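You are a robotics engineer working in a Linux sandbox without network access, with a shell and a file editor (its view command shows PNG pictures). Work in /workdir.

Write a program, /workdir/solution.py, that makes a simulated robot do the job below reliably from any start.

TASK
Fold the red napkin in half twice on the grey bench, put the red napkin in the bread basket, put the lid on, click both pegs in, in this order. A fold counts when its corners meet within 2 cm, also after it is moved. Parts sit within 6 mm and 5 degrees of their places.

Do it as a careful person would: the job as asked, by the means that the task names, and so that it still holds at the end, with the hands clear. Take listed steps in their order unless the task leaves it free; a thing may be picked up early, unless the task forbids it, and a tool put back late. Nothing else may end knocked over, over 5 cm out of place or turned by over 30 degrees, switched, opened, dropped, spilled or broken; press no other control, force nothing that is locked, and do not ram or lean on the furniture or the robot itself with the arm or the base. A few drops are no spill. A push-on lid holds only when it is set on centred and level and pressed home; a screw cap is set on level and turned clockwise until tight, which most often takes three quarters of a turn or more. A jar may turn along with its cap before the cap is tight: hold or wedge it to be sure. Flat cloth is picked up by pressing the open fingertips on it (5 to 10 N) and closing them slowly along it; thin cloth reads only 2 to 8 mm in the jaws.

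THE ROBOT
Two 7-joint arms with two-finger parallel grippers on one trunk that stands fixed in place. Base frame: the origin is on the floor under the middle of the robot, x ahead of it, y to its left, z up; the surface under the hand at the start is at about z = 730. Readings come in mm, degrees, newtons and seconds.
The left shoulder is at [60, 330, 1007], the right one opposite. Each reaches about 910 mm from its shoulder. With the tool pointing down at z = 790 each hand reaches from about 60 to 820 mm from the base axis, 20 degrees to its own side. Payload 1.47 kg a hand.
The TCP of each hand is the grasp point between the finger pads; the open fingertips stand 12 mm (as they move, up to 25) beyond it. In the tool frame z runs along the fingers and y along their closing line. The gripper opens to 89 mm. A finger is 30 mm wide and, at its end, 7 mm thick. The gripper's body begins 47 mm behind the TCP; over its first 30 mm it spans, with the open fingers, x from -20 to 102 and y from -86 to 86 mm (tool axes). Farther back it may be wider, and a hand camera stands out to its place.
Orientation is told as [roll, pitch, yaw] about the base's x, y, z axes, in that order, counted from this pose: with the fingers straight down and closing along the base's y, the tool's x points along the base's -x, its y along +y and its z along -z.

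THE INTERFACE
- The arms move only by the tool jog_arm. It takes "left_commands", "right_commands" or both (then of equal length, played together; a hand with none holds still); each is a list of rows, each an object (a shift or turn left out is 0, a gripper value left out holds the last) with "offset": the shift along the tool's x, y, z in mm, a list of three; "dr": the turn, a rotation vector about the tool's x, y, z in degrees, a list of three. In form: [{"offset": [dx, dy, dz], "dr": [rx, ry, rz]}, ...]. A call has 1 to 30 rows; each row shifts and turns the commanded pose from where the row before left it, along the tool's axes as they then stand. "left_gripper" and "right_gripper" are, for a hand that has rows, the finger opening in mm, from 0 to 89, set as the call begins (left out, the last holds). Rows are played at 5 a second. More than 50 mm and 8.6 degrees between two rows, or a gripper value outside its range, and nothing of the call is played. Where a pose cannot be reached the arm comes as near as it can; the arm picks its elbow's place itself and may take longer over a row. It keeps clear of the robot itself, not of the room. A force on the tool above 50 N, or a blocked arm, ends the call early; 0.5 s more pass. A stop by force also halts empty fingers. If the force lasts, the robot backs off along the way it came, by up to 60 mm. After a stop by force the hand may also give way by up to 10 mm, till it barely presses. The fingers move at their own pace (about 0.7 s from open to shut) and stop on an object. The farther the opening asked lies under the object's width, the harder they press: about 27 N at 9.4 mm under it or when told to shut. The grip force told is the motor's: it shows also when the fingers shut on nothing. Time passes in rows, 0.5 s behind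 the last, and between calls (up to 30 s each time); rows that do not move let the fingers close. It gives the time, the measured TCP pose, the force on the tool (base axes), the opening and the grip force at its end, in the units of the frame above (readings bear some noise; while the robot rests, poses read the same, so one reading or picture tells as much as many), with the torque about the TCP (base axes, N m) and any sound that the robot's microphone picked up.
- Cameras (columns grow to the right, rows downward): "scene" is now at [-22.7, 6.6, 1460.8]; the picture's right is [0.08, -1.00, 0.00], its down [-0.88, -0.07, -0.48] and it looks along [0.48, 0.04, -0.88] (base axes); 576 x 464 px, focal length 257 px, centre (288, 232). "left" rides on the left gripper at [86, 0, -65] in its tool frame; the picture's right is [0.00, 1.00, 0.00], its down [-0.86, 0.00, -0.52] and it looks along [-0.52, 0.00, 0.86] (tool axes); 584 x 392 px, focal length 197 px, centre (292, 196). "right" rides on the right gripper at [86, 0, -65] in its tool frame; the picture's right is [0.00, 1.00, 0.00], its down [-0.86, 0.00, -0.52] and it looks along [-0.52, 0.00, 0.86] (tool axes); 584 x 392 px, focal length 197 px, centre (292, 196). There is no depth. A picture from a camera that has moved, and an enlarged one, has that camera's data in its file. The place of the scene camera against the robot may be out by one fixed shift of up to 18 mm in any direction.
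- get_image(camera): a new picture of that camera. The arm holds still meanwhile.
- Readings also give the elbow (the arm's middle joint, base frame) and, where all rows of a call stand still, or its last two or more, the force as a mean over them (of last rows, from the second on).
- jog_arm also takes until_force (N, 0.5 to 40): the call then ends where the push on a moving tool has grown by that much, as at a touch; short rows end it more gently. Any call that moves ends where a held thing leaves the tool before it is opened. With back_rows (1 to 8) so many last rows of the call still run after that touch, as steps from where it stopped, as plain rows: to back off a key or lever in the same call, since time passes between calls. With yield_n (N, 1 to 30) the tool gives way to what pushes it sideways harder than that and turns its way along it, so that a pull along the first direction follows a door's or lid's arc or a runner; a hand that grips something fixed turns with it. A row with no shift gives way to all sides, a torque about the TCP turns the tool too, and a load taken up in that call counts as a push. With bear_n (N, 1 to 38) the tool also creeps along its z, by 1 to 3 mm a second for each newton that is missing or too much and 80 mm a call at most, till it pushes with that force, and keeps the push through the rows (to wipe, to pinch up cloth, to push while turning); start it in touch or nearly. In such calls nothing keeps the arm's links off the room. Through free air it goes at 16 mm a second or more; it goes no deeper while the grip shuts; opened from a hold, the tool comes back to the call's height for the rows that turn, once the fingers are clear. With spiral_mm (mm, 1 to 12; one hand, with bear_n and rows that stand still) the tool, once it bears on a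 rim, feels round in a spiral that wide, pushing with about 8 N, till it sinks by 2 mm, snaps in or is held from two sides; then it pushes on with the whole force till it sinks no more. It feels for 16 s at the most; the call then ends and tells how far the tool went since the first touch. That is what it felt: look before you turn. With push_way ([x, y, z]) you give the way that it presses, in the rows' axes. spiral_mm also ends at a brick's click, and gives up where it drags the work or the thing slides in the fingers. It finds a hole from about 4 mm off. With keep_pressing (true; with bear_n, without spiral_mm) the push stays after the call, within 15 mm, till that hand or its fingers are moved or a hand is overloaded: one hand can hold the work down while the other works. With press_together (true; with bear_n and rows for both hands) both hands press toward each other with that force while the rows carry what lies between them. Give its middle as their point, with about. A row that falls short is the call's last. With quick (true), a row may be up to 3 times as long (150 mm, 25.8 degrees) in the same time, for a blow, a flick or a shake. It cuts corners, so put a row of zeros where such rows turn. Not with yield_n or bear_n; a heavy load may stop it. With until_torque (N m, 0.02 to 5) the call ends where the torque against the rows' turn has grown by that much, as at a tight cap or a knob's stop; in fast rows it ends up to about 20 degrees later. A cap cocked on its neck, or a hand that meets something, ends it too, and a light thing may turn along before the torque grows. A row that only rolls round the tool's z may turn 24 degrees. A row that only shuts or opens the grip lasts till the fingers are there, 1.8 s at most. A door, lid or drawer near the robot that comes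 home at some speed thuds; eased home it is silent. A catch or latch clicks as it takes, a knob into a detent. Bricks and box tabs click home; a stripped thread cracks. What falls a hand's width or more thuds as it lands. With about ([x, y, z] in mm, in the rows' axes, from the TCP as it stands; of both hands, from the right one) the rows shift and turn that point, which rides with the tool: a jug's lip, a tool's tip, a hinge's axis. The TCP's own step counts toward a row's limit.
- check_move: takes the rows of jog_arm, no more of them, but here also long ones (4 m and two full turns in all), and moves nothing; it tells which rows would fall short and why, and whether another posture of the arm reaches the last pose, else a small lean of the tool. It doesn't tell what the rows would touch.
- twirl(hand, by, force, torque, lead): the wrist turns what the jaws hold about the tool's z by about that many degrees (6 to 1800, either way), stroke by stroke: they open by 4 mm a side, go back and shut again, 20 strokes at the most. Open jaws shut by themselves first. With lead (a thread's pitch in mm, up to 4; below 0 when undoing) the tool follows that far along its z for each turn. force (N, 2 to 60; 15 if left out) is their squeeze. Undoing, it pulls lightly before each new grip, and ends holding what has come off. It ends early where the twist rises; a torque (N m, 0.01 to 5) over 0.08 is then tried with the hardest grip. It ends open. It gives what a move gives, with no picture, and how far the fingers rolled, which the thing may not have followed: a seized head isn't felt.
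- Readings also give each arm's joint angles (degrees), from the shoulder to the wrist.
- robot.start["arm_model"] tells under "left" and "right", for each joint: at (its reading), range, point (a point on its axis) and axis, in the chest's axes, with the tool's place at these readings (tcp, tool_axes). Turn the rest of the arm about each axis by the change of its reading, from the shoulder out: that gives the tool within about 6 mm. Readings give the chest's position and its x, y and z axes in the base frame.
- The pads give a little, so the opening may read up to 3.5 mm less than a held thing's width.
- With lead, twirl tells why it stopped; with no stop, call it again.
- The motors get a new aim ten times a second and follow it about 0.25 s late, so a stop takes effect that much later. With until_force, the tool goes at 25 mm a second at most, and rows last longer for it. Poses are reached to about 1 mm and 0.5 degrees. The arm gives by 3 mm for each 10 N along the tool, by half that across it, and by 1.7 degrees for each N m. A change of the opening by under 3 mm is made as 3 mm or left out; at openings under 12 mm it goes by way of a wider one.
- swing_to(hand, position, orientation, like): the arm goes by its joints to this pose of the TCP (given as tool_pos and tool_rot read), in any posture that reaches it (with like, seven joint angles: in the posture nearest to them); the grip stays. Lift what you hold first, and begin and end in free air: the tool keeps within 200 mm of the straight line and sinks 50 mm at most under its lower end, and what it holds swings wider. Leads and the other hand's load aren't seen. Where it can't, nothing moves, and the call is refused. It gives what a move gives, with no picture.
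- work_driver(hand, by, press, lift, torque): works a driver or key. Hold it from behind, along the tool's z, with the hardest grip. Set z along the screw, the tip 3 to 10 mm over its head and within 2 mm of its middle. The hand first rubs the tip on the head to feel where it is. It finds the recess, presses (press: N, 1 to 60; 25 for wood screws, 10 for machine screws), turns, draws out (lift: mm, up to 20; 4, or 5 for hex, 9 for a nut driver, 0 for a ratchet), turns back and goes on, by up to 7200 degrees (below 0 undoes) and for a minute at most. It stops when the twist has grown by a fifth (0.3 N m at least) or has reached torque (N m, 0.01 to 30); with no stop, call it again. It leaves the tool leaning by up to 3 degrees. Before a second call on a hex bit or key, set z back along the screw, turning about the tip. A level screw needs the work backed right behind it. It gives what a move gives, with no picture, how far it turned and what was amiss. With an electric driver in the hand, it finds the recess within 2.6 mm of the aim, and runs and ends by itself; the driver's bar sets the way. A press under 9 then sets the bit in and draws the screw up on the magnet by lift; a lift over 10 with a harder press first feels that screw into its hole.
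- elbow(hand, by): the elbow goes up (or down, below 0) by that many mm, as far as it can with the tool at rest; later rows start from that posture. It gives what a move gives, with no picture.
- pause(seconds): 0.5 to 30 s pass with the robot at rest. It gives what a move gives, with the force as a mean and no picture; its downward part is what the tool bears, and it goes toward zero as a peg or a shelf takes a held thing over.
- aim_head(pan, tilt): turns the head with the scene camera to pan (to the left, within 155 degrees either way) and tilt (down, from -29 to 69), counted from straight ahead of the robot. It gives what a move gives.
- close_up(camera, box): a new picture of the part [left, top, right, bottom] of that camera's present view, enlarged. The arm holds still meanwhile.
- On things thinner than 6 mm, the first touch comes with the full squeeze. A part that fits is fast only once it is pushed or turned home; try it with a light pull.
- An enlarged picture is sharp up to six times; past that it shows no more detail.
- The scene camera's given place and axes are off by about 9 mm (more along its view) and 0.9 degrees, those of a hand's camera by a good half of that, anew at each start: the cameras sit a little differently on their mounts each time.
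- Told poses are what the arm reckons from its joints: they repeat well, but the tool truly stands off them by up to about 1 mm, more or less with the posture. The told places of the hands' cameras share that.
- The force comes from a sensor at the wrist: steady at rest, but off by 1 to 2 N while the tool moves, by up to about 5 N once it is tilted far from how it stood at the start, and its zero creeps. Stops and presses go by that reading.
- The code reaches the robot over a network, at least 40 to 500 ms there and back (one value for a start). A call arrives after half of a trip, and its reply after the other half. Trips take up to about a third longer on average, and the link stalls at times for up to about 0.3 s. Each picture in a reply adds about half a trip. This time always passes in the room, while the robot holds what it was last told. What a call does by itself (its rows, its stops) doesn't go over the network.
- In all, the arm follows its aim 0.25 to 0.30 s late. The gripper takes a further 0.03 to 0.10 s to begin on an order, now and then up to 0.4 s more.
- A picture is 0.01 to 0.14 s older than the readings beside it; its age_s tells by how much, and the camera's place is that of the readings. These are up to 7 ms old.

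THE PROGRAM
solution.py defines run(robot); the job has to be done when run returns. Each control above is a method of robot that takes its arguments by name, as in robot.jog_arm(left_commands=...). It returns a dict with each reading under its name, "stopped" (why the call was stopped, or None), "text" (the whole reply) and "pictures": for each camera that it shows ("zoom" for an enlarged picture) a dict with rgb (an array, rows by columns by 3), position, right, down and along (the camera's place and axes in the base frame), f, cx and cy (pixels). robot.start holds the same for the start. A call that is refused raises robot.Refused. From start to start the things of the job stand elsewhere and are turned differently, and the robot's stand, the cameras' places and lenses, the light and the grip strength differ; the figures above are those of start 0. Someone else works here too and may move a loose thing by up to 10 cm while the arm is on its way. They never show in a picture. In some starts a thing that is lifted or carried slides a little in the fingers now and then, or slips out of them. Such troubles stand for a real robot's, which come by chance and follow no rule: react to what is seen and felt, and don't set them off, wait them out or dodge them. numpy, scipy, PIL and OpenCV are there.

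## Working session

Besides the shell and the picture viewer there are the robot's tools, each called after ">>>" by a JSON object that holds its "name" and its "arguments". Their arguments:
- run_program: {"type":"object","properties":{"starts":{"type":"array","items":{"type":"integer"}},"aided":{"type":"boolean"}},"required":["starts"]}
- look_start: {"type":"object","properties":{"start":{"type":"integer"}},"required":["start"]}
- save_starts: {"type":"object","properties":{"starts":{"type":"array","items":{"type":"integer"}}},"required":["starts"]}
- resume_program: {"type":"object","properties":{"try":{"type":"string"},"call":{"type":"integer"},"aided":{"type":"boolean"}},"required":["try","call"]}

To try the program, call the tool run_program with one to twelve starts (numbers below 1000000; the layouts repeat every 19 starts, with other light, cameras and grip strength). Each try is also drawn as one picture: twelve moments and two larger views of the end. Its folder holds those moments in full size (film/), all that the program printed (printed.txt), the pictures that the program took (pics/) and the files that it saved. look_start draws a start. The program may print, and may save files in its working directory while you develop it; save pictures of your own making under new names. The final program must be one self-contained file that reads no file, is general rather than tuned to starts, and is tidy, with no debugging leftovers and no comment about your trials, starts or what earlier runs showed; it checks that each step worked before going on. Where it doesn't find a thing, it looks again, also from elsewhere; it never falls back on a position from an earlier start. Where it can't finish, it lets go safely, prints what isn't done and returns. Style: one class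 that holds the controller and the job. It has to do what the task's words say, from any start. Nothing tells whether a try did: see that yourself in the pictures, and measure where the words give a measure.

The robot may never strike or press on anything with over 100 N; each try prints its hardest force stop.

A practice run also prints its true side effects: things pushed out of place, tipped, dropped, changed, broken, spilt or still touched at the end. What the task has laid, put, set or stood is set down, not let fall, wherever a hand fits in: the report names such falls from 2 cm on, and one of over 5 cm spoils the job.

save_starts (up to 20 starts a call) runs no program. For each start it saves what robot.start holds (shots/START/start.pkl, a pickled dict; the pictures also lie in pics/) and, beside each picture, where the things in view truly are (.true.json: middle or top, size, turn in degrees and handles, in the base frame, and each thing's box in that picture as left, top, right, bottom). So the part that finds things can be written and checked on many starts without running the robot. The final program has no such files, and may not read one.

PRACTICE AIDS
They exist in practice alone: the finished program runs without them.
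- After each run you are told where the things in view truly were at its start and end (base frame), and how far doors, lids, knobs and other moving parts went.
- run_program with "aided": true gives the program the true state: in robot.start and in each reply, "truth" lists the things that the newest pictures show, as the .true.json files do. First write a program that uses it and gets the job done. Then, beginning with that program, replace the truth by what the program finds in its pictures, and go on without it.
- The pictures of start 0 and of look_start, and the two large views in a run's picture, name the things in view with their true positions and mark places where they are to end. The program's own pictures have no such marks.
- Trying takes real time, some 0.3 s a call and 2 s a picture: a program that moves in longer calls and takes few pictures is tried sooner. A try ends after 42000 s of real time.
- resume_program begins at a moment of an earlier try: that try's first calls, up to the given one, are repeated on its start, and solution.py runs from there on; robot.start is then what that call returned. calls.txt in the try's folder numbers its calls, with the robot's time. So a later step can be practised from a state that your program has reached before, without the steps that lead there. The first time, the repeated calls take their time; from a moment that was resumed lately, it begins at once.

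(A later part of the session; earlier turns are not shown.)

```bash
cd /workdir; cat src/a_geometry.py src/a_hand.py
```

```text
"""Fold the napkin twice, lay it in the bread basket, put the lid on and click both pegs in."""
from types import SimpleNamespace

import cv2
import numpy as np
from scipy import ndimage, spatial
from scipy.optimize import least_squares
from scipy.spatial.transform import Rotation

# The robot (mm). Hand poses are those of the tip of the closed fingers.
HANDS = ('left', 'right')
SIDE = {'left': 1, 'right': -1}
SHOULDER = {'left': np.array([60., 330, 1007]), 'right': np.array([60., -330, 1007])}
TIP = 25.
ARM_REACH, ARM_SPAN, WRIST_BACK, WRIST_ASIDE = 634., 405., 272., 76.
TOOL_DOWN = np.diag([-1., 1, -1])
CAMERA_PLACE = np.array([86.4, 0, -89.7])
CAMERA_AXES = np.array([[0, -.8562, -.5166], [1, 0, 0], [0, -.5166, .8562]])
CAMERA_TILT = 31.1
PAD_HALF, PAD_SHORT = 15., 13.
BEND = .45
FREE_ROWS = 0.15
UP = np.array([0., 0, 1])

# The bench and the things on it (mm).
BENCH_Z, BENCH_DEPTH, BENCH_HALF = 730., 600., 640.
SILL_OUT, SILL_LOW = 32., 905.
HOLE_OUT, BASKET_HOLE, LID_HOLE = 145., 4.5, 6.7
BLOCK_TOP, TAB_TOP, KNOB_TOP, RACK_TOP = 34., 5., 54., 25.
PEG_RADIUS, PEG_LENGTH, PEG_TOP = 10.5, 46., 66.5
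KNOB_GRIP, PIN_GRIP, HEAD_GRIP = 34., 19., 14.
NAPKIN, CHECK, STRIPE = 340., 34., 6.
FIRST_FOLD = -60.


# ---------------------------------------------------------------- geometry

def vec(*parts):
    return np.array(parts, float)


def norm(v):
    return float(np.linalg.norm(v))


def unit(v):
    return np.asarray(v, float) / max(norm(v), 1e-9)


def at(p, height=0.):
    """The point that lies so high over the bench at p."""
    return vec(p[0], p[1], BENCH_Z + height)


def heading(degrees):
    return vec(np.cos(np.radians(degrees)), np.sin(np.radians(degrees)), 0)


def bearing(v):
    return float(np.degrees(np.arctan2(v[1], v[0])))


def across(v):
    return vec(-v[1], v[0], 0)


def wrap(degrees, period=360.):
    return (degrees + period / 2) % period - period / 2


def spin(degrees):
    """The matrix of a rotation vector given in degrees."""
    return Rotation.from_rotvec(np.radians(degrees)).as_matrix()


def tool_axes(yaw, lean=(0, 0, 0)):
    """Tool axes for a yaw and a lean; the lean is the way, in degrees, that the fingers point."""
    return spin(-across(lean)) @ spin(UP * yaw) @ TOOL_DOWN


def yaw_and_lean(axes):
    z = axes[:, 2]
    lean = unit(vec(z[0], z[1], 0)) * np.degrees(np.arccos(np.clip(-z[2], -1, 1)))
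    return bearing(-(spin(across(lean)) @ axes)[:, 0]), lean


def tip_rise(opening):
    """How far the fingertips draw back as the jaws open."""
    return 55 * (1 - np.sqrt(1 - (max(opening / 2 - 8.5, 0) / 55) ** 2))


# ---------------------------------------------------------------- pictures

def make_view(picture, mount=None):
    """A picture with its camera, corrected by the mount error (shift and turn, camera axes)."""
    axes = np.column_stack([picture[k] for k in ('right', 'down', 'along')]).astype(float)
    place = np.array(picture['position'], float)
    if mount is not None:
        place, axes = place + axes @ mount[:3], axes @ spin(mount[3:])
    return SimpleNamespace(rgb=np.asarray(picture['rgb']), place=place, axes=axes, f=picture['f'],
                           centre=vec(picture['cx'], picture['cy']))


def project(view, points):
    d = (np.asarray(points, float) - view.place) @ view.axes
    return view.centre + view.f * d[..., :2] / np.maximum(d[..., 2:], 1e-6)


def lift_to(view, point, height):
    """Where the sight line through a point meets the level so high over the bench."""
    ray = np.asarray(point, float) - view.place
    return view.place + ray * (BENCH_Z + height - view.place[2]) / ray[..., 2:]


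def make_grid(centre, half, step):
    """A map of the bench: rows run along x, columns along y."""
    half = np.broadcast_to(half, 2)
    x, y = (centre[k] + np.arange(-half[k], half[k] + step / 2, step) for k in (0, 1))
    return SimpleNamespace(origin=vec(x[0], y[0]), step=step, shape=(len(x), len(y)),
                           xy=np.stack(np.meshgrid(x, y, indexing='ij'), -1))


def cells(grid, points):
    """Row and column of points on a map."""
    return (np.asarray(points, float)[..., :2] - grid.origin) / grid.step


def sample(grid, image, points, order=1):
    return ndimage.map_coordinates(image, np.moveaxis(cells(grid, points), -1, 0), order=order, mode='nearest')


def top_view(view, grid, height=0.):
    """The picture laid on a level, and the part of that map that it shows clear of the fingers."""
    z = np.broadcast_to(BENCH_Z + np.asarray(height, float), grid.shape)
    uv = project(view, np.dstack([grid.xy, z]))
    rows, columns = view.rgb.shape[:2]
    seen = ((uv[..., 0] > 1) & (uv[..., 0] < columns - 1) & (uv[..., 1] > 1)
            & (uv[..., 1] < min(rows - 1, view.centre[1] + FREE_ROWS * view.f)))
    uv = np.clip(uv - .5, -9, 9999).astype(np.float32)
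    return cv2.remap(view.rgb, uv[..., 0], uv[..., 1], cv2.INTER_LINEAR).astype(np.float32), seen


def disc(radius):
    size = 2 * max(int(round(radius)), 1) + 1
    return cv2.getStructuringElement(cv2.MORPH_ELLIPSE, (size, size))


def morph(mask, operation, radius):
    return cv2.morphologyEx(mask.astype(np.uint8), operation, disc(radius)) > 0


def blobs(mask):
    """The connected parts of a mask, largest first."""
    labels, count = ndimage.label(mask)
    sizes = np.bincount(labels.ravel())[1:]
    return [labels == k + 1 for k in np.argsort(-sizes)[:min(count, 25)]]


def pad_edges(opening):
    """The far edge and the end of each finger pad, with a point on the pad (camera axes)."""
    edges = []
    for y in (-opening / 2, opening / 2):
        middle = (0, y, -PAD_SHORT - 20)
        edges.append([(-PAD_HALF, y, -PAD_SHORT - 5), (-PAD_HALF, y, -PAD_SHORT - 36), middle])
        edges.append([(4 - PAD_HALF, y, -PAD_SHORT), (PAD_HALF - 4, y, -PAD_SHORT), middle])
    return (np.array(edges) - CAMERA_PLACE) @ CAMERA_AXES


def trace_edge(grey, start, end, inside):
    """Points of the straight outline of a dark pad that runs near the line from start to end."""
    normal = across(unit(end - start))[:2]
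    normal *= -np.sign(normal @ (inside - start))
    along, offsets = np.linspace(0, 1, 41), np.arange(-60, 60.1, .5)
    points = start + along[:, None, None] * (end - start) + offsets[None, :, None] * normal
    profile = ndimage.map_coordinates(grey, [points[..., 1] - .5, points[..., 0] - .5], order=1, mode='nearest')
    slope = np.gradient(profile, axis=1)
    plain = np.roll(ndimage.maximum_filter1d(abs(slope), 24, axis=1), 22, axis=1) < 1.5
    votes = np.clip(slope / (profile + 12), 0, .03) * plain
    best, track = -1, None
    for slant in range(-20, 21):
        shifts = np.round((along - .5) * slant).astype(int)
        score = ndimage.gaussian_filter(np.mean([np.roll(v, -s) for v, s in zip(votes, shifts)], 0), 1.)[16:-16]
        if score.max() > best:
            best, track = score.max(), 16 + score.argmax() + shifts
    found = []
    for row, guess in enumerate(track):
        k = guess - 4 + slope[row, guess - 4:guess + 5].argmax()
        before, peak, after = slope[row, k - 1:k + 2]
        if peak > max(.5, before, after):
            found.append(points[row, k] + normal * .25 * (before - after) / (before - 2 * peak + after))
    return np.reshape(found, (-1, 2))


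def fit_mount(view, opening):
    """The error of a hand camera's mount from the open fingers in its picture, and the fit's miss in pixels."""
    def pixels(points, mount):
        d = (points - mount[:3]) @ spin(mount[3:])
        return view.centre + view.f * d[..., :2] / d[..., 2:]

    def misses(mount):
        lines = pixels(edges, mount)
        parts = [(found - a) @ across(unit(b - a))[:2] for (a, b, _), found in zip(lines, traced)]
        return np.concatenate(parts + [mount[:3] * .07, mount[3:] * .7])

    edges = pad_edges(opening)
    grey = ndimage.gaussian_filter(view.rgb.mean(2), 1.)
    mount = np.zeros(6)
    for _ in range(3):
        traced = [trace_edge(grey, *line) for line in pixels(edges, mount)]
        traced = [found if len(found) >= 20 else found[:0] for found in traced]
        mount = least_squares(misses, mount, loss='soft_l1', f_scale=.3).x
    return mount, float(np.percentile(abs(misses(mount)[:-6]), 70)) if all(map(len, traced)) else np.inf


# ---------------------------------------------------------------- the hand's shape and reach

def make_pose(tip, yaw, lean=(0, 0, 0)):
    return SimpleNamespace(tip=vec(*tip), yaw=float(yaw), lean=vec(*lean), axes=tool_axes(yaw, lean))


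def shifted(pose, shift):
    return make_pose(pose.tip + shift, pose.yaw, pose.lean)


def between(a, b, share):
    return make_pose(a.tip + share * (b.tip - a.tip), a.yaw + share * (b.yaw - a.yaw), a.lean + share * (b.lean - a.lean))


def outward(hand, point):
    return unit(at(point) - at(SHOULDER[hand]))


def wrist_yaw(hand, point, yaw):
    """The same yaw, counted the way that the wrist can roll to it, and its distance from mid range."""
    middle = bearing(outward(hand, point)) + 180
    return middle + wrap(yaw - middle), abs(wrap(yaw - middle))


def overreach(hand, pose):
    """How far beyond the arm's reach a pose lies (below 0: within)."""
    z, arm = pose.axes[:, 2], pose.tip - SHOULDER[hand]
    return norm(arm - WRIST_BACK * z - WRIST_ASIDE * unit(arm - z * (arm @ z))) - ARM_REACH


def cramp(hand, pose):
    """By how much a pose lies too near to the shoulder (below 0: not)."""
    return -overreach(hand, pose) - ARM_SPAN


def lean_apart(gap):
    """By how many degrees two hands lean away from each other when their tips are so near."""
    return float(np.clip(.25 * (185 - gap), 0, 20))


def fingertips(pose, opening):
    """The corners of both fingertips."""
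    corners = [(x, side * y, -tip_rise(opening)) for x in (-PAD_HALF, PAD_HALF) for side in (-1, 1)
               for y in (opening / 2, opening / 2 + 7)]
    return pose.tip + np.array(corners) @ pose.axes.T


def hull(pose, opening):
    """Points on the outside of a hand; the first eight are the fingertips."""
    links = [(x, side * (52 + .39 * opening) * share, z) for x in (-12, 12) for side in (-1, 1)
             for z, share in ((-45, .66), (-70, 1))]
    palm = [(x, y, z) for x in (-24, 34) for y in (-50, 50) for z in range(-72, -180, -25)]
    camera = [(x, y, z) for x, z in ((85, -88), (111, -110), (98, -126)) for y in (-16, 16)]
    box = [(-56, y, z) for y in (-19, 19) for z in (-105, -126, -147)]
    wrist = [(*((56 if z == -190 else 40) * heading(a)[:2]), z) for a in range(0, 360, 45) for z in range(-190, -330, -22)]
    return np.vstack([fingertips(pose, opening), pose.tip + np.array(links + palm + camera + box + wrist) @ pose.axes.T])


def box_distance(points, centre, yaw, half, rounding=0.):
    """The distance of points from a box that lies on the bench (below 0: inside)."""
    d = (np.asarray(points, float)[..., :2] - centre[:2]) @ np.column_stack([heading(yaw), heading(yaw + 90)])[:2]
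    q = abs(d) - vec(*half) + rounding
    return np.linalg.norm(np.maximum(q, 0), axis=-1) + np.minimum(q.max(-1), 0) - rounding


def weave_distance(points, thing):
    return np.minimum(box_distance(points, thing.centre, thing.yaw, (thing.half, thing.half), 35),
                      box_distance(points, thing.centre, thing.yaw, (HOLE_OUT + 14, 17)))
```

```bash
cd /workdir; cat src/d_control.py
```

```text
class Job:
    """The controller and the job. A step that goes wrong raises RuntimeError and is tried again."""

    def __init__(self, robot):
        self.robot = robot
        self.state = dict(robot.start)
        self.mount = {}
        self.wall = None
        self.lid = self.basket = self.rack = None
        self.pegs = []
        self.heap = self.lane = np.zeros((0, 2))
        self.zone = self.way = None
        self.snaps = 0
        self.chance = np.random.default_rng(0)

    # ------------------------------------------------------------ moving

    def pose(self, hand):
        axes = Rotation.from_euler('xyz', self.state[hand + '_tool_rot'], degrees=True).as_matrix() @ TOOL_DOWN
        tip = vec(*self.state[hand + '_tool_pos']) + TIP * axes[:, 2]
        yaw, lean = yaw_and_lean(axes)
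        rolled = bearing(outward(hand, tip)) + 180 + SIDE[hand] * self.state[hand + '_joint angles'][6]
        return make_pose(tip, rolled + wrap(yaw - rolled), lean)

    def opening(self, hand):
        return self.state[hand + '_opening']

    def holding(self, hand):
        return self.opening(hand) > 1 and self.state[hand + '_finger_force'] > 10

    def force(self, hand):
        return vec(*self.state[hand + '_ft_force'])

    def wall_overlap(self, pose, opening):
        """How far a hand would stand in the safety margin of the wall and its sill (below 0: clear)."""
        if self.wall is None:
            return 0.
        points = hull(pose, opening)
        limit = np.clip(.35 * (SILL_LOW - points[:, 2]) - SILL_OUT - 10, -SILL_OUT - 10, -5)
        return float(np.max(points[:, 0] - self.wall - limit))

    def aim(self, hand, tip, yaw, opening=0, uneven=40.):
        """A pose at tip that leans as little as reach and wall allow, and at most by uneven toward one finger."""
        pose, closing = make_pose(tip, wrist_yaw(hand, tip, yaw)[0]), heading(yaw + 90)
        for _ in range(60):
            if overreach(hand, pose) > 0:
                lean = pose.lean + outward(hand, tip)
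            elif self.wall_overlap(pose, opening) > 0:
                lean = pose.lean + vec(1, 0, 0)
            elif cramp(hand, pose) > 0 and norm(pose.lean) < 20:
                lean = pose.lean - outward(hand, tip)
            else:
                break
            lean -= closing * (lean @ closing - np.clip(lean @ closing, -uneven, uneven))
            pose = make_pose(tip, pose.yaw, lean * min(1, 40 / max(norm(lean), 1)))
        return pose

    def strain(self, hand, pose, opening, but=()):
        """What speaks against a pose: 0 if it is upright, in easy reach and clear of everything."""
        points = hull(pose, opening)
        low = points[points[:, 2] < BENCH_Z + 62]
        room = self.clearance(low, but).min() if len(low) else 99
        roll = wrist_yaw(hand, pose.tip, pose.yaw)[1]
        beyond = max(overreach(hand, pose), self.wall_overlap(pose, opening), BENCH_Z + 6 - points[8:, 2].min())
        return (.5 * norm(pose.lean) + 6 * max(0, 6 - room) + max(0, roll - 150) + .5 * max(0, cramp(hand, pose) - 20)
                + 100 * (roll > 170) + 100 * (beyond > 3))

    def hover(self, hand, pose, height, opening):
        """A pose over the given one, drawn toward the robot as far as reach and wall ask."""
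        pose = shifted(pose, UP * height)
        while overreach(hand, pose) > 0:
            pose = shifted(pose, -3 * outward(hand, pose.tip))
        return shifted(pose, vec(-max(0, self.wall_overlap(pose, opening)), 0, 0))

    def jog(self, rows, grip=None, limit=False, **options):
        """Play rows for one or both hands. Gives the reason of a stop; one by overload counts as a fault, unless limit."""
        arguments = {hand + '_commands': hand_rows for hand, hand_rows in rows.items()}
        for hand in rows if grip is not None else ():
            arguments[hand + '_gripper'] = float(grip[hand] if isinstance(grip, dict) else grip)
        self.state.update(self.robot.jog_arm(**arguments, **options))
        stopped = self.state['stopped'] or ''
        self.snaps += any(line.startswith('heard') and 'snap' in line for line in self.state['text'].splitlines())
        if not limit and ('blocked' in stopped or 'passed its limit' in stopped):
            raise RuntimeError(stopped)
        return stopped

    def hold(self, hands, rows=1, grip=None, **options):
        """Stand still, while the fingers move or the hands bear down."""
        return self.jog({hand: [{'offset': [0, 0, 0]}] * rows for hand in hands}, grip, **options)

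    def track(self, start, end, count, opening):
        """So many steps from pose to pose, which give way to the wall."""
        poses = [between(start, end, k / count) for k in range(count + 1)]
        overlaps = [self.wall_overlap(pose, opening) for pose in poses]
        return [shifted(pose, vec(min(0, max(0, overlaps[0], overlaps[-1]) - overlap), 0, 0)) for pose, overlap in zip(poses, overlaps)]

    def move(self, ways, step=45., grip=None, settle=0, **options):
        """Take one or both hands through their poses together. Gives the reason of a stop, if any."""
        ways = {hand: [self.pose(hand)] + (way if isinstance(way, list) else [way]) for hand, way in ways.items()}
        rows = {hand: [] for hand in ways}
        for leg in range(len(next(iter(ways.values()))) - 1):
            ends = {hand: way[leg:leg + 2] for hand, way in ways.items()}
            count = 1 + int(max(max(norm(b.tip - a.tip) / step, np.hypot(b.yaw - a.yaw, norm(b.lean - a.lean)) / 8)
                                for a, b in ends.values()))
            while True:
                tracks = {hand: self.track(a, b, count, self.opening(hand)) for hand, (a, b) in ends.items()}
                if all(norm(q.tip - p.tip) < 45.5 for poses in tracks.values() for p, q in zip(poses, poses[1:])):
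                    break
                count += 1
            for hand, poses in tracks.items():
                for p, q in zip(poses, poses[1:]):
                    shift = q.tip - p.tip - TIP * (q.axes[:, 2] - p.axes[:, 2])
                    turn = Rotation.from_matrix(p.axes.T @ q.axes).as_rotvec()
                    rows[hand].append({'offset': (p.axes.T @ shift).tolist(), 'dr': np.degrees(turn).tolist()})
        rows = {hand: hand_rows + [{'offset': [0, 0, 0]}] * settle for hand, hand_rows in rows.items()}
        for first in range(0, len(next(iter(rows.values()))), 30):
            stopped = self.jog({hand: hand_rows[first:first + 30] for hand, hand_rows in rows.items()}, grip, **options)
            if stopped:
                return stopped
        return ''

    def go(self, ways, step=45., grip=None, settle=0, within=8.):
        """Move, and make sure that the hands arrive."""
        goals = {hand: way[-1] if isinstance(way, list) else way for hand, way in ways.items()}
        for _ in range(3):
            stopped = self.move(ways, step, grip, settle)
            if not stopped and all(norm(self.pose(hand).tip - goal.tip) < within for hand, goal in goals.items()):
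                return
            ways = self.remaining(ways) if stopped else goals
        raise RuntimeError('a hand does not get to its place')

    def remaining(self, ways):
        """What is left of the ways after a stop."""
        hand, way = next(iter(ways.items()))
        if not isinstance(way, list):
            return ways
        tip = self.pose(hand).tip
        detours = [norm(tip - a.tip) + norm(b.tip - tip) - norm(b.tip - a.tip) for a, b in zip(way, way[1:])]
        passed = next((k + 1 for k, detour in enumerate(detours) if detour < 2), 0)
        return {hand: way[passed:] for hand, way in ways.items()}

    def route(self, hand, goal, opening, height=110.):
        """The way up from the bench, across, and down to a pose."""
        start = self.pose(hand)
        return [self.hover(hand, pose, max(0, BENCH_Z + height - pose.tip[2]), opening) for pose in (start, goal)] + [goal]

    def travel(self, goals, grip=None, height=110., settle=0):
        """Bring hands to their poses over the things on the bench."""
        widest = {hand: max(self.opening(hand), (grip[hand] if isinstance(grip, dict) else grip) or 0) for hand in goals}
        self.go({hand: self.route(hand, goal, widest[hand], height) for hand, goal in goals.items()}, grip=grip, settle=settle)

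    def rest_pose(self, hand):
        return make_pose((400, SIDE[hand] * 440, 1010), 180 + SIDE[hand] * 90)

    def rest(self, *hands):
        """Bring hands out of the way, each to its own side."""
        goals = {hand: self.rest_pose(hand) for hand in hands}
        goals = {hand: goal for hand, goal in goals.items() if norm(self.pose(hand).tip - goal.tip) > 20}
        if goals:
            self.travel(goals)

    def make_room(self, hand, point):
        """Send the other hand away if it stands near where this one is to work."""
        other = HANDS[hand == 'left']
        if SIDE[hand] * (min(point[1], self.pose(hand).tip[1], key=lambda y: SIDE[hand] * y) - self.pose(other).tip[1]) < 330:
            self.rest(other)

    def straighten(self, hand):
        """Give an arm its plain elbow-up posture, high over the bench."""
        now = self.pose(hand)
        place = vec(380, SIDE[hand] * 330, 1080)
        self.go({hand: [make_pose((min(now.tip[0], 450), now.tip[1], max(now.tip[2], 1000)), now.yaw, now.lean),
                        make_pose(place, now.yaw)]}, within=40.)
        self.state.update(self.robot.swing_to(hand=hand, position=(place + UP * TIP).tolist(),
                                              orientation=[0, 0, 180 + SIDE[hand] * 20], like=[5, -10, 0, 120, 0, 70, 0]))

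    # ------------------------------------------------------------ looking

    def picture(self, hand, centre=None, half=None):
        """A picture by a hand's camera; with centre and half, enlarged to that part of the bench."""
        if centre is None:
            return make_view(self.robot.get_image(camera=hand)['pictures'][hand], self.mount[hand])
        pose, lens = self.pose(hand), self.lens[hand]
        camera = SimpleNamespace(place=pose.tip + pose.axes @ CAMERA_PLACE, axes=pose.axes @ CAMERA_AXES, f=lens.f, centre=lens.centre)
        uv = project(camera, [centre + half * heading(a) for a in range(0, 360, 30)])
        size = vec(*lens.rgb.shape[1::-1])
        low, high = np.clip(uv.min(0), 0, size), np.clip(uv.max(0), 0, size)
        span = size * np.clip(((high - low) / size).max(), 1 / 6, 1)
        low = np.clip((low + high - span) / 2, 0, size - span)
        reply = self.robot.close_up(camera=hand, box=[int(round(v)) for v in (*low, *(low + span))])
        return make_view(reply['pictures']['zoom'], self.mount[hand])

    def viewpoint(self, hand, centre, distance, yaw=None, pitch=13.):
        """A pose that has the camera so far over centre, or as near to that as is safe."""
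        yaw = 180 + SIDE[hand] * 90 if yaw is None else yaw
        for back in range(0, 200, 8):
            lean = vec(.15 * min(back, 110), 0, 0) - heading(yaw) * pitch
            tip = centre + vec(-back, 0, distance) - tool_axes(yaw, lean) @ CAMERA_PLACE
            pose = make_pose(tip, wrist_yaw(hand, tip, yaw)[0], lean)
            if max(overreach(hand, pose), self.wall_overlap(pose, 89)) <= 0:
                break
        return self.hover(hand, pose, 0, 89)

    def look(self, hand, centre, half, distance, yaw=None, pitch=13., grip=None):
        goal = self.viewpoint(hand, centre, distance, yaw, pitch)
        self.make_room(hand, goal.tip)
        self.travel({hand: goal}, grip, settle=2)
        return self.picture(hand, centre, half)

    def calibrate(self):
        """Find how each hand camera truly sits, from the open fingers in its picture."""
        self.lens = {hand: make_view(self.robot.get_image(camera=hand)['pictures'][hand]) for hand in HANDS}
        if min(self.opening(hand) for hand in HANDS) < 88:
            self.hold(HANDS, 4, grip=89)
        for hand in HANDS:
            (u, v), f, fits = self.lens[hand].centre, self.lens[hand].f, []
            for _ in range(5):
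                box = [int(u - .68 * f), int(v - .08 * f), int(u + .68 * f), int(v + .83 * f)]
                fits.append(fit_mount(make_view(self.robot.close_up(camera=hand, box=box)['pictures']['zoom']), self.opening(hand)))
                if fits[-1][1] < .3:
                    break
                self.go({hand: shifted(self.pose(hand), vec(-25, SIDE[hand] * 40, 10))}, settle=2)
            mount, miss = min(fits, key=lambda fit: fit[1])
            self.mount[hand] = mount if miss < .5 else np.zeros(6)

    def bench_grid(self, step=2.):
        return make_grid((self.wall - BENCH_DEPTH / 2, 0), (BENCH_DEPTH / 2 - 4, BENCH_HALF + 120), step)

    def survey(self, shift=0.):
        """Map the bench from high above: wall, lid, basket, rack, pegs and napkin."""
        high = lambda hand, y: make_pose((440 + shift, y + shift, 1130), 180 + SIDE[hand] * 90)
        self.travel({'left': high('left', 540), 'right': high('right', -480)}, settle=2)
        views = [self.picture(hand) for hand in HANDS]
        self.travel({'left': high('left', 130)}, settle=2)
        views.append(self.picture('left'))
        self.wall = find_wall(views) or self.wall
        if self.wall is None:
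            raise RuntimeError('the far edge of the bench is not seen')
        grid = self.bench_grid()
        sightings = [(view, weave) for view in views for weave in find_weave(view, grid)]
        sightings.sort(key=lambda pair: (not pair[1].whole, norm(at(pair[0].place) - pair[1].centre)))
        found = {}
        for view, weave in sightings:
            if all(norm(weave.centre - other.centre) > 150 for other in found.values()):
                found.setdefault('lid' if has_knob(view, weave.centre) else 'basket', weave)
        if len(found) < 2:
            raise RuntimeError('the lid or the basket is not seen')
        self.lid = SimpleNamespace(**vars(found['lid']), half=129., level=TAB_TOP, hole=LID_HOLE)
        self.basket = SimpleNamespace(**vars(found['basket']), half=123., level=BLOCK_TOP, hole=BASKET_HOLE)
        self.locate('right', self.basket)
        self.locate('left', self.lid)
        racks = [(view, rack) for view in views for rack in find_racks(view, grid, (self.lid, self.basket))]
        if racks:
            self.rack = min(racks, key=lambda pair: norm(at(pair[0].place) - pair[1].centre))[1]
        self.pegs = []
        for view in views:
            self.note_pegs(view, grid, forget=False)
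        self.heap = max((find_napkin(view, grid) for view in views), key=len)

    def note_pegs(self, view, grid, forget=True):
        """Enter the pegs that a picture shows in the map, and strike out those that it shows to be gone."""
        found = [peg for peg in find_pegs(view, grid) if self.wall - BENCH_DEPTH < peg.centre[0] < self.wall]
        if forget:
            shown = ndimage.binary_erosion(top_view(view, grid)[1], iterations=int(12 / grid.step)).astype(float)
            self.pegs = [peg for peg in self.pegs if not sample(grid, shown, [peg.centre], 0)[0]]
        for peg in found:
            twins = [other for other in self.pegs if norm(other.centre - peg.centre) < 18]
            if peg.whole or not twins:
                self.pegs = [other for other in self.pegs if all(other is not twin for twin in twins)] + [peg]
        return found

    def locate(self, hand, thing):
        """Measure the lid or the basket by its two holes."""
        for shift in ((0, 0, 0), (30, 0, 0), (-30, 30, 0)):
            view = self.look(hand, at(thing.centre + shift, thing.level), 195, 390)
            pair = find_hole_pair(view, thing.centre, thing.level, thing.hole)
            if pair:
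                vars(thing).update(vars(pair))
                return view
            weaves = find_weave(self.picture(hand), make_grid(thing.centre, 300, 2.))
            if weaves:
                thing.centre = min((weave.centre for weave in weaves), key=lambda centre: norm(centre - thing.centre))
        raise RuntimeError('the holes of the lid or the basket are not seen')

    def clearance(self, points, but=()):
        """The distance of points from the things on the bench."""
        distances = [weave_distance(points, thing) for thing in (self.lid, self.basket) if all(thing is not b for b in but)]
        distances += [box_distance(points, peg.centre, bearing(peg.way), (PEG_LENGTH / 2, PEG_RADIUS), 5)
                      for peg in self.pegs if all(peg is not b for b in but)]
        if self.rack:
            distances.append(box_distance(points, self.rack.centre, self.rack.yaw, (46, 17)))
        return np.min(distances, 0)

    def free_spot(self, hands, room, cost, but=(), edge=None, back=110.):
        """The cheapest place within easy reach that has so much room around it, or None."""
        xy = self.bench_grid(5.).xy.reshape(-1, 2)
        fits = (self.clearance(xy, but) > room) & (xy[:, 0] > self.wall - BENCH_DEPTH + (edge or room))
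        fits &= (xy[:, 0] < self.wall - back) & (abs(xy[:, 1]) < BENCH_HALF - (edge or room) * .6)
        for hand in hands:
            fits &= abs(np.linalg.norm(xy - SHOULDER[hand][:2], axis=1) - 450) < 225
        for taken in (self.heap, self.lane):
            if len(taken):
                fits[fits] = spatial.cKDTree(taken).query(xy[fits])[0] > room
        return at(xy[fits][np.argmin(cost(xy[fits]))]) if fits.any() else None
```

>>> {"name": "resume_program", "arguments": {"try": "058_start30", "call": 95, "aided": true}}

```text
start 30: the program ran to its end; ended at 263 s after 29 calls; force stops 0; side effects: none; picture: runs/060_start30/film.png
truly, at the start (base frame, mm): red napkin middle [569.0, 9.0, 754.0], its own corners [[657.0, 98.0, 736.0], [614.0, -18.0, 731.0], [642.0, -4.0, 777.0], [515.0, 84.0, 731.0]], 22% lying open; bread basket top [631.0, -361.0, 734.0], turned 3.0 degrees; bread basket middle [631.0, -361.0, 757.0], turned 3.0 degrees; woven basket lid middle [511.0, 324.0, 757.0], turned -88.0 degrees; red lid peg middle [732.0, 328.0, 740.0], turned 2.0 degrees; red lid peg middle [820.0, 224.0, 740.0], turned 75.0 degrees
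truly, at the end (base frame, mm): red napkin middle [539.0, -16.0, 734.0], its own corners [[714.0, 0.0, 731.0], [700.0, -13.0, 738.0], [465.0, -163.0, 731.0], [450.0, -157.0, 731.0]], 45% lying open; grey bench top [625.0, -10.0, 730.0], turned -90.0 degrees; bread basket top [631.0, -361.0, 734.0], turned 3.0 degrees; bread basket middle [631.0, -361.0, 757.0], turned 3.0 degrees; woven basket lid middle [510.0, 366.0, 757.0], turned -91.0 degrees; red lid peg middle [732.0, 328.0, 740.0], turned 2.0 degrees; red lid peg middle [820.0, 224.0, 740.0], turned 75.0 degrees
truly, parts that move: second right window handle turns from 0 (shut) to 90 (open) degrees: 0 at the start, 0 to 0 on the way, 0 at the end; second left window handle turns from 0 (shut) to 90 (open) degrees: 0 at the start, 0 to 0 on the way, 0 at the end
```

>>> {"name": "resume_program", "arguments": {"try": "058_start28", "call": 95, "aided": true}}

```text
start 28: the program ran to its end; ended at 279 s after 31 calls; force stops 0; side effects: none; picture: runs/061_start28/film.png
truly, at the start (base frame, mm): red napkin middle [446.0, 128.0, 751.0], its own corners [[553.0, 190.0, 738.0], [494.0, 74.0, 731.0], [505.0, 88.0, 750.0], [309.0, 195.0, 731.0]], 28% lying open; grey bench top [475.0, 140.0, 730.0], turned -90.0 degrees; bread basket top [379.0, -209.0, 734.0], turned -9.0 degrees; bread basket middle [379.0, -209.0, 757.0], turned -9.0 degrees; woven basket lid middle [397.0, 599.0, 757.0], turned -107.0 degrees; red lid peg middle [365.0, 352.0, 740.0], turned 22.0 degrees; red lid peg middle [260.0, 217.0, 740.0], turned 82.0 degrees
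truly, at the end (base frame, mm): red napkin middle [424.0, 154.0, 736.0], its own corners [[590.0, 176.0, 731.0], [580.0, 159.0, 732.0], [354.0, 17.0, 734.0], [355.0, 17.0, 733.0]], 40% lying open; grey bench top [475.0, 140.0, 730.0], turned -90.0 degrees; bread basket middle [379.0, -209.0, 757.0], turned -9.0 degrees; woven basket lid middle [397.0, 599.0, 757.0], turned -107.0 degrees; red lid peg middle [370.0, 397.0, 741.0], turned 47.0 degrees; red lid peg middle [277.0, 392.0, 741.0], turned -90.0 degrees
```

```bash
cd /workdir; cat res.sh show.sh lg.sh build.sh; cat dev/debug.py dev/k2.py; grep -h RES runs/059*/printed.txt runs/060*/printed.txt runs/061*/printed.txt
```

```text
#!/bin/bash
# res.sh RUN : one line a start
for d in runs/$1*; do echo -n "${d##*start}: "; grep "RES\|Error" $d/log.txt | grep -v "holds\|RES op\|p0 \|cleared\|zone\|log(" | sed 's/RES //; s/call [0-9]* t [0-9]* sides//; s/diag.*open//; s/ top \([0-9]*\).0/ z\1/; s/stopped in //' | cut -c1-70 | tr -s ' ' | tr '\n' '|'; echo; done
#!/bin/bash
# show.sh COLS SCALE HALF SKIP RUN...
cd /workdir; date; c=$1; s=$2; h=$3; k=$4; shift 4
for r in "$@"; do for d in runs/$r*; do echo $d; grep "RES\|Error" $d/log.txt | grep -v "sides\|raise\|RES box" | sed 's/RES //; s/, /,/g' | cut -c1-150; done; done; python3 dev/sheet.py $c $s $h $k "$@"
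#!/bin/bash
# compact log: lg.sh DIR [from-pattern]
grep -v "^#[0-9]* [0-9.]* r[0-9.]* [a-z_/]* \(clos\|get_\)" $1/log.txt | sed 's/ J\[.*//; s/; the commanded pose.*//; s/stopped in row/row/; s/the force on the tool changed by as much as was asked/touch/; s/ r[0-9]*\.[0-9] / /; s/main\///; s/jog_ //; s/l\[ *-\?0\. *-\?0\.\] //' | tr -s ' ' | awk '/^ /{printf "%s", $0; next}{printf "\n%s", $0}' | cut -c1-${2:-230}
#!/bin/sh
cd /workdir; cat src/*.py dev/debug.py "$@" > solution.py; python3 -c "import ast;ast.parse(open('solution.py').read())"


import os, builtins, time, pickle, traceback, glob
_log = open('log.txt', 'a', buffering=1)
np.set_printoptions(suppress=True, linewidth=200, precision=1)
def log(*a): builtins.print(*a, file=_log)
class Proxy:
    def __init__(s, robot): s.r = robot; s.start = robot.start; s.Refused = robot.Refused; s.n = 0; s.t = 0; s.truth = robot.start.get('truth'); s.job = None
    def __getattr__(s, name):
        f = getattr(s.r, name)
        def call(**kw):
            import sys
            fr = sys._getframe(1); names = []
            while fr and len(names) < 7:
                if fr.f_code.co_name not in ('jog', 'move', 'go', 'run', 'attempt', '_pic', '_ch', '_pi', 'both', 'main', '<module>', '<dictcomp>', '<listcomp>', '<lambda>') and fr.f_code.co_filename.endswith('solution.py'): names.append(fr.f_code.co_name)
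                fr = fr.f_back
            t = time.time(); o = f(**kw); s.n += 1; s.t = o.get('time_s', s.t)
            if o.get('truth'): s.truth = o['truth']
            txt = f"#{s.n} {s.t:.1f} r{time.time()-t:.1f} {'/'.join(names[::-1][-4:])} {name[:4]} " + ' '.join(f'{k}={v if not isinstance(v, list) or "commands" not in k else len(v)}'.replace('_commands', '').replace('_gripper', 'G') for k, v in kw.items())
            for h in HANDS:
                if h + '_commands' in kw or kw.get('hand') == h:
                    R = Rotation.from_euler('xyz', o[h + '_tool_rot'], degrees=True).as_matrix() @ TOOL_DOWN; y, l = yaw_and_lean(R)
                    txt += f"\n      {h[0]} {np.array(o[h+'_tool_pos'])+TIP*R[:,2]} y{y:.0f} l{l[:2].round()} F{o[h+'_ft_force']}{o[h+'_torque'] if 'bear_n' in kw else ''} o{o[h+'_opening']}/{o[h+'_finger_force']:.0f} J{np.round(o[h+'_joint angles']).astype(int).tolist()}"
            if name not in ('close_up', 'get_image'):
                for l in o['text'].split('\n'):
                    if l and not l.startswith(('time_s', 'left_', 'right_', 'chest', 'head', 'left joints allow', 'right joints allow')): txt += '\n      > ' + l[:260]
            else:
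                s.last = o
            log(txt)
            return o
        return call
def mark(job, tag):
    d = {k: v for k, v in vars(job).items() if k not in ('robot', 'state', '_view')}
    pickle.dump(d, open(f'state_{tag}.pkl', 'wb')); log('MARK', tag, 'call', job.robot.n, 't', job.robot.t)
def restore(job, path):
    vars(job).update(pickle.load(open(path, 'rb')))
    if 'left_tool_pos' not in job.state: job.state.update(job.robot.pause(seconds=.5))
def start_no(): return int(os.getcwd().split('start')[-1].split('_')[0])
def truth(job, name):
    return [t for t in job.robot.truth or [] if t['name'] == name and 'centre' in t]
def run(robot):
    job = Job(Proxy(robot))
    try: main(job)
    except Exception as e:
        log(traceback.format_exc()); builtins.print('ERR', str(e)[:80])

_looks = []
def keep(job, tag, view=None, **more):
    """save the newest picture with truth"""
    view = view or job._view; t = [t for t in job.robot.truth or [] if t['name'] == 'red napkin']; t = t[0] if t else None
    v = SimpleNamespace(**vars(view)); v.rgb = cv2.imencode('.png', view.rgb[:, :, ::-1])[1]
    _looks.append(dict(tag=tag, view=v, truth=t, call=job.robot.n, t=job.robot.t, zone=job.zone, **more)); pickle.dump(_looks, open('looks.pkl', 'wb'))
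    if t:
        Q = np.array(t['own_corners']); d = lambda a, b: int(norm(Q[a] - Q[b]))
        log('RES', tag, 'call', job.robot.n, 't', round(job.robot.t), 'sides', d(0, 1), d(1, 2), d(2, 3), d(3, 0), 'diag', d(0, 2), d(1, 3), 'open', t['lies_open'], 'top', t['top_z'] - 730)
    else: log('RES', tag, 'call', job.robot.n, 't', round(job.robot.t))
_picture = Job.picture
def _pic(job, *a, **k):
    job._view = _picture(job, *a, **k); return job._view
Job.picture = _pic
_choose = Job.choose_holds
def _ch(job, *a):
    g, way = _choose(job, *a); poses = g.poses; log('RES holds', g.askew, g.opening, way, [(p.tip[:2].round(), round(p.yaw), p.lean[:2].round()) for p in poses.values()])
    if _looks: _looks[-1]['spots'] = list(poses.values()); pickle.dump(_looks, open('looks.pkl', 'wb'))
    return g, way
Job.choose_holds = _ch

def own(job):
    job.robot.get_image(camera='scene'); t = truth(job, 'red napkin')
    return np.array(t[0]['own_corners']) if t else None
def where(job, tag):
    Q = own(job)
    if Q is not None:
        t = truth(job, 'red napkin')[0]
        log('RES', tag, (Q - [0, 0, 730]).astype(int).tolist(), 'max', int(spatial.distance.pdist(Q).max()), 'open', t['lies_open'], 'top', t['top_z'] - 730, 'op', job.opening('left'), job.opening('right'))
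    return Q

_pinch = Job.pinch
def _pi(job, poses, *a):
    try: _pinch(job, poses, *a)
    finally: log('RES op', [job.opening(h) for h in poses])
Job.pinch = _pi
def recover(job):
    for h in HANDS:
        if job.opening(h) < 30:
            job.hold([h], 1, grip=60)
    job.rest(*HANDS)
def upkeep(job):
    for h in HANDS:
        J = job.state[h + '_joint angles']
        if max(abs(J[0]), abs(J[2])) > 70: job.straighten(h)
def main(job):
    k = start_no() - 20; job.variant = ['perp', 'par', 'diag'][k % 3]; kind = 'CABD'[k % 4]; pitch = [40, 55][k // 3 % 2]
    log('RES', job.variant, kind, pitch)
    job.calibrate()
    for h in HANDS: job.straighten(h)
    job.survey(); mid = None; job.plan_zone(); log('RES zone', job.zone, job.wall, len(job.pegs), job.rack)
    passes = 0; tag = 'p0'; laid = False
    for n in range(26):
        try:
            upkeep(job)
            nap = job.view_napkin(); keep(job, tag); mark(job, 'n%d' % n)
            if job.clear_zone(nap): log('RES cleared'); continue
            mid = find_middle_line(nap)
            if mid: break
            if laid and nap.area > .6 * NAPKIN ** 2: laid = False; job.smooth(nap, -job.way); tag = 'p%ds' % passes; continue
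            if passes >= 6: break
            passes += 1; tag = 'p%d' % passes; job.spread(nap, 0 if passes < 5 else 20); laid = True
        except RuntimeError as e:
            log('RES RETRY', e); recover(job)
    if not mid: return
    mark(job, 'flat')
    job.fold_once(mid); nap = job.view_napkin(); keep(job, 'half'); mark(job, 'half'); upkeep(job)
    job.fold_again(nap, pitch); nap = job.view_napkin(); keep(job, 'quarter'); mark(job, 'quarter'); where(job, 'Q'); upkeep(job)
    job.put_napkin(nap, kind); job._view = job.look('right', at(job.basket.centre, 8), 170, 400); keep(job, 'basket'); where(job, 'B')
```

```bash
cd /workdir; grep -H RES runs/059*/log.txt runs/060*/log.txt runs/061*/log.txt | cut -c1-200; ./lg.sh runs/059_start21 200 | head -60; grep -o " r[0-9.]* " runs/059_start21/log.txt | tr -d 'r ' | paste -sd' '
```

```text
runs/059_start21/log.txt:RES op [2.7, 2.0]
runs/059_start21/log.txt:RES -100 47 22 moved [-19. -19.  22.  10.]
runs/059_start21/log.txt:RES op [2.0, 3.7]
runs/059_start21/log.txt:RES 100 72 10 moved [-32. -35.   4.  11.]
runs/059_start21/log.txt:RES op [16.7, 2.4]
runs/059_start21/log.txt:RES 0 47 32 moved [ 2. 19. 24. 24.]
runs/060_start30/log.txt:RES op [2.7, 2.7]
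runs/060_start30/log.txt:RES -100 72 22 moved [-27. -33.  39.  34.]
runs/060_start30/log.txt:RES op [3.2, 7.6]
runs/060_start30/log.txt:RES 100 47 16 moved [-14. -10. -31. -26.]
runs/060_start30/log.txt:RES op [3.2, 2.4]
runs/060_start30/log.txt:RES 0 47 30 moved [ 9.  2. 18.  1.]
runs/061_start28/log.txt:RES op [71.0, 4.1]
runs/061_start28/log.txt:RES the napkin was not caught
runs/061_start28/log.txt:RES -100 47 30 moved [-13. -13.  24.  24.]
runs/061_start28/log.txt:RES op [1.9, 2.2]
runs/061_start28/log.txt:RES 100 47 22 moved [ 15.  -7. -11. -13.]
runs/061_start28/log.txt:RES op [3.3, 3.3]
runs/061_start28/log.txt:RES 0 72 16 moved [-23. -17.  30.  29.]

#1 219.3 view_napkin/travel left=5 right=5 l [ 474.7 -64.1 1103.9] y-90 l[ 8. 13.] F[-0.3, 0.3, 0.1] o44.5/0 r [ 400.1 -440.2 1009.6] y90 F[-0.1, 0.2, -0.1] o43.5/0
#4 222.9 pinch/press/travel left=12 right=12 leftG=47.0 rightG=47.0 l [400.1 6.5 755.8] y-61 l[ 8. -13.] F[-0.5, 0.2, 0.3] o47.3/0 r [ 457.9 -102.9 754. ] y119 l[-8. 13.] F[0.0, 0.2, 0.1] o46.9/0
#5 224.4 pinch/press left=4 right=4 until_force=22 l [399.4 5.5 734.1] y-61 l[ 8. -14.] F[-0.8, 0.2, 0.2] o47.3/0 r [ 460.3 -102.5 734.2] y119 l[-7. 14.] F[-0.5, -0.4, 1.6] o46.9/1
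#6 225.9 pinch/press/hold left=2 right=2 bear_n=22 l [402.8 1.3 732.7] y-61 l[ 8. -14.] F[-3.2, 4.0, 18.5][0.16, 0.06, 0.0] o47.3/3 r [ 461. -100.7 733.4] y119 l[-7. 13.] F[-1.4, -5.2, 20.1][-0.48, 0.
#7 231.6 pinch/hold left=1 right=1 leftG=0.0 rightG=0.0 bear_n=22 l [408.9 0.4 734.8] y-61 l[ 9. -14.] F[2.8, 3.9, 22.3][0.26, -0.24, -0.01] o6.8/11 r [461. -97.3 735.2] y120 l[-7. 13.] F[-3.7, -2.8, 
#8 233.2 pinch left=1 right=1 l [402. 1.3 734.9] y-61 l[ 8. -14.] F[0.2, 0.1, 3.3] o2.7/28 r [458.5 -99.8 736.9] y120 l[-7. 13.] F[-0.3, 0.2, -0.2] o2.0/28
RES op [2.7, 2.0]
RES -100 47 22 moved [-19. -19. 22. 10.]
#10 234.5 hold left=1 right=1 leftG=47.0 rightG=47.0 l [401.1 1.7 733.6] y-61 l[ 8. -14.] F[-0.7, 0.0, 2.8] o46.2/0 r [ 458.4 -100.3 736.8] y120 l[-8. 13.] F[-0.1, 0.1, -0.3] o47.3/0
#11 235.7 left=2 right=2 l [399.6 5.9 788.9] y-61 l[ 7. -14.] F[-0.6, 0.1, 0.1] o46.2/0 r [ 459.5 -101. 790.9] y119 l[-7. 14.] F[0.1, 0.2, 0.0] o47.3/0
#12 237.9 pinch/press/travel left=8 right=8 leftG=72.0 rightG=72.0 l [574.5 102.9 751.4] y-61 l[ 8. -13.] F[-1.0, 0.5, 0.3] o71.7/0 r [634.6 -4. 750.3] y119 l[-8. 14.] F[0.0, 0.1, 0.2] o72.4/0
#13 239.5 pinch/press left=4 right=4 until_force=10 l [573.3 104.1 728.8] y-61 l[ 8. -13.] F[-0.9, 0.0, 0.6] o71.7/0 r [634.5 -4.6 729.5] y119 l[-8. 13.] F[0.0, 0.2, 2.4] o72.4/1
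#14 241.2 pinch/press/hold left=2 right=2 bear_n=10 l [576.1 102.2 727.8] y-61 l[ 8. -13.] F[-2.9, 1.8, 9.0][0.05, -0.02, 0.03] o72.8/3 r [634.8 -3.2 729. ] y119 l[-7. 13.] F[-1.3, -0.8, 9.9][-0.23, 0
#15 246.8 pinch/hold left=1 right=1 leftG=0.0 rightG=0.0 bear_n=10 l [578.9 103.1 735.7] y-61 l[ 8. -14.] F[1.0, 0.2, 10.1][0.07, -0.18, 0.0] o6.1/11 r [636.3 -2.9 736. ] y119 l[-7. 14.] F[0.3, 1.1, 9
#16 248.2 pinch left=1 right=1 l [573.9 102.9 739.8] y-61 l[ 7. -14.] F[0.0, -1.4, 2.6] o2.0/28 r [633.5 -3.7 740. ] y119 l[-8. 14.] F[-0.9, 1.7, -0.1] o3.7/6
RES op [2.0, 3.7]
RES 100 72 10 moved [-32. -35. 4. 11.]
#18 249.7 hold left=1 right=1 leftG=72.0 rightG=72.0 l [573.9 103.3 739.1] y-61 l[ 8. -14.] F[-0.8, 0.2, -0.1] o72.1/0 r [634. -4.7 740.4] y119 l[-8. 13.] F[-0.2, 0.2, 0.0] o71.7/0
#19 250.8 left=2 right=2 l [572.8 103.1 789. ] y-61 l[ 8. -14.] F[-0.9, 0.4, -0.2] o72.1/0 r [634. -3.8 790.1] y119 l[-8. 13.] F[-0.3, 0.0, -0.3] o71.7/0
#20 254.8 view_napkin/travel left=17 right=17 l [ 476. -65.9 1104. ] y-90 l[ 8. 13.] F[-0.5, 0.4, -0.1] o72.1/0 r [ 401.4 -440.3 1009.5] y90 F[0.0, 0.1, -0.1] o71.7/0
#22 258.9 pinch/press/travel left=14 right=14 leftG=47.0 rightG=47.0 l [485.7 55.1 756. ] y-61 l[ 8. -13.] F[-0.8, 0.2, -0.1] o47.3/0 r [547.4 -52.7 756.7] y119 l[-8. 14.] F[-0.1, 0.4, 0.2] o46.2/0
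#23 260.4 pinch/press left=4 right=4 until_force=32 l [488.1 55. 734.1] y-61 l[ 8. -13.] F[-0.9, 0.2, 0.0] o47.3/0 r [547.5 -52.2 734.6] y119 l[-7. 14.] F[0.1, -0.1, 0.7] o46.2/0
#24 261.5 pinch/press/hold left=2 right=2 bear_n=32 l [492.2 50.6 732.3] y-61 l[ 8. -13.] F[-3.5, 2.9, 15.9][0.1, 0.05, 0.03] o49.0/4 r [549.2 -50.1 733.5] y119 l[-7. 13.] F[-1.3, -4.2, 17.9][-0.43, 0
#25 263.0 pinch/press/hold left=2 right=2 bear_n=32 l [491.9 44.2 727. ] y-61 l[ 8. -14.] F[-4.0, -2.0, 18.0][0.04, 0.18, 0.04] o51.7/6 r [549.9 -49. 733. ] y119 l[-7. 13.] F[-2.4, -7.0, 29.7][-0.75, 
#26 265.3 pinch/hold left=1 right=1 leftG=0.0 rightG=0.0 bear_n=32 l [494.9 42.9 722.8] y-61 l[ 8. -14.] F[-6.5, 0.9, 28.5][0.19, 0.19, 0.06] o49.3/18 r [554. -42.6 735.4] y119 l[-5. 14.] F[0.9, -1.1,
#27 266.8 pinch left=1 right=1 l [495. 45.6 733.9] y-61 l[ 8. -14.] F[-6.9, 4.3, 27.5] o16.7/6 r [550. -43.9 735.4] y119 l[-6. 14.] F[3.5, 1.8, 14.4] o2.4/28
RES op [16.7, 2.4]
RES 0 47 32 moved [ 2. 19. 24. 24.]
#29 269.1 hold left=1 right=1 leftG=47.0 rightG=47.0 l [495.8 46. 734.9] y-61 l[ 8. -14.] F[-0.6, 0.4, -0.1] o46.9/0 r [550.4 -44. 735.6] y119 l[-6. 14.] F[-0.3, 0.3, 0.3] o46.2/0
#30 270.1 left=2 right=2 l [482.6 56.4 773.6] y-61 l[ 7. -13.] F[-0.8, 0.2, 0.1] o46.9/0 r [541.9 -55.9 779.2] y119 l[-8. 14.] F[0.0, 0.1, 0.0] o46.2/0
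2.5  0.9 1.2 4.6  4.1  7.8  38.1  13.7  1.3 8.3  3.9  3.3  4.4  9.1  51.2  13.7  1.7 8.3  3.0  5.8  1.1 5.1  4.7  5.0  9.0  15.6  15.6  1.9 19.0  4.2 
```

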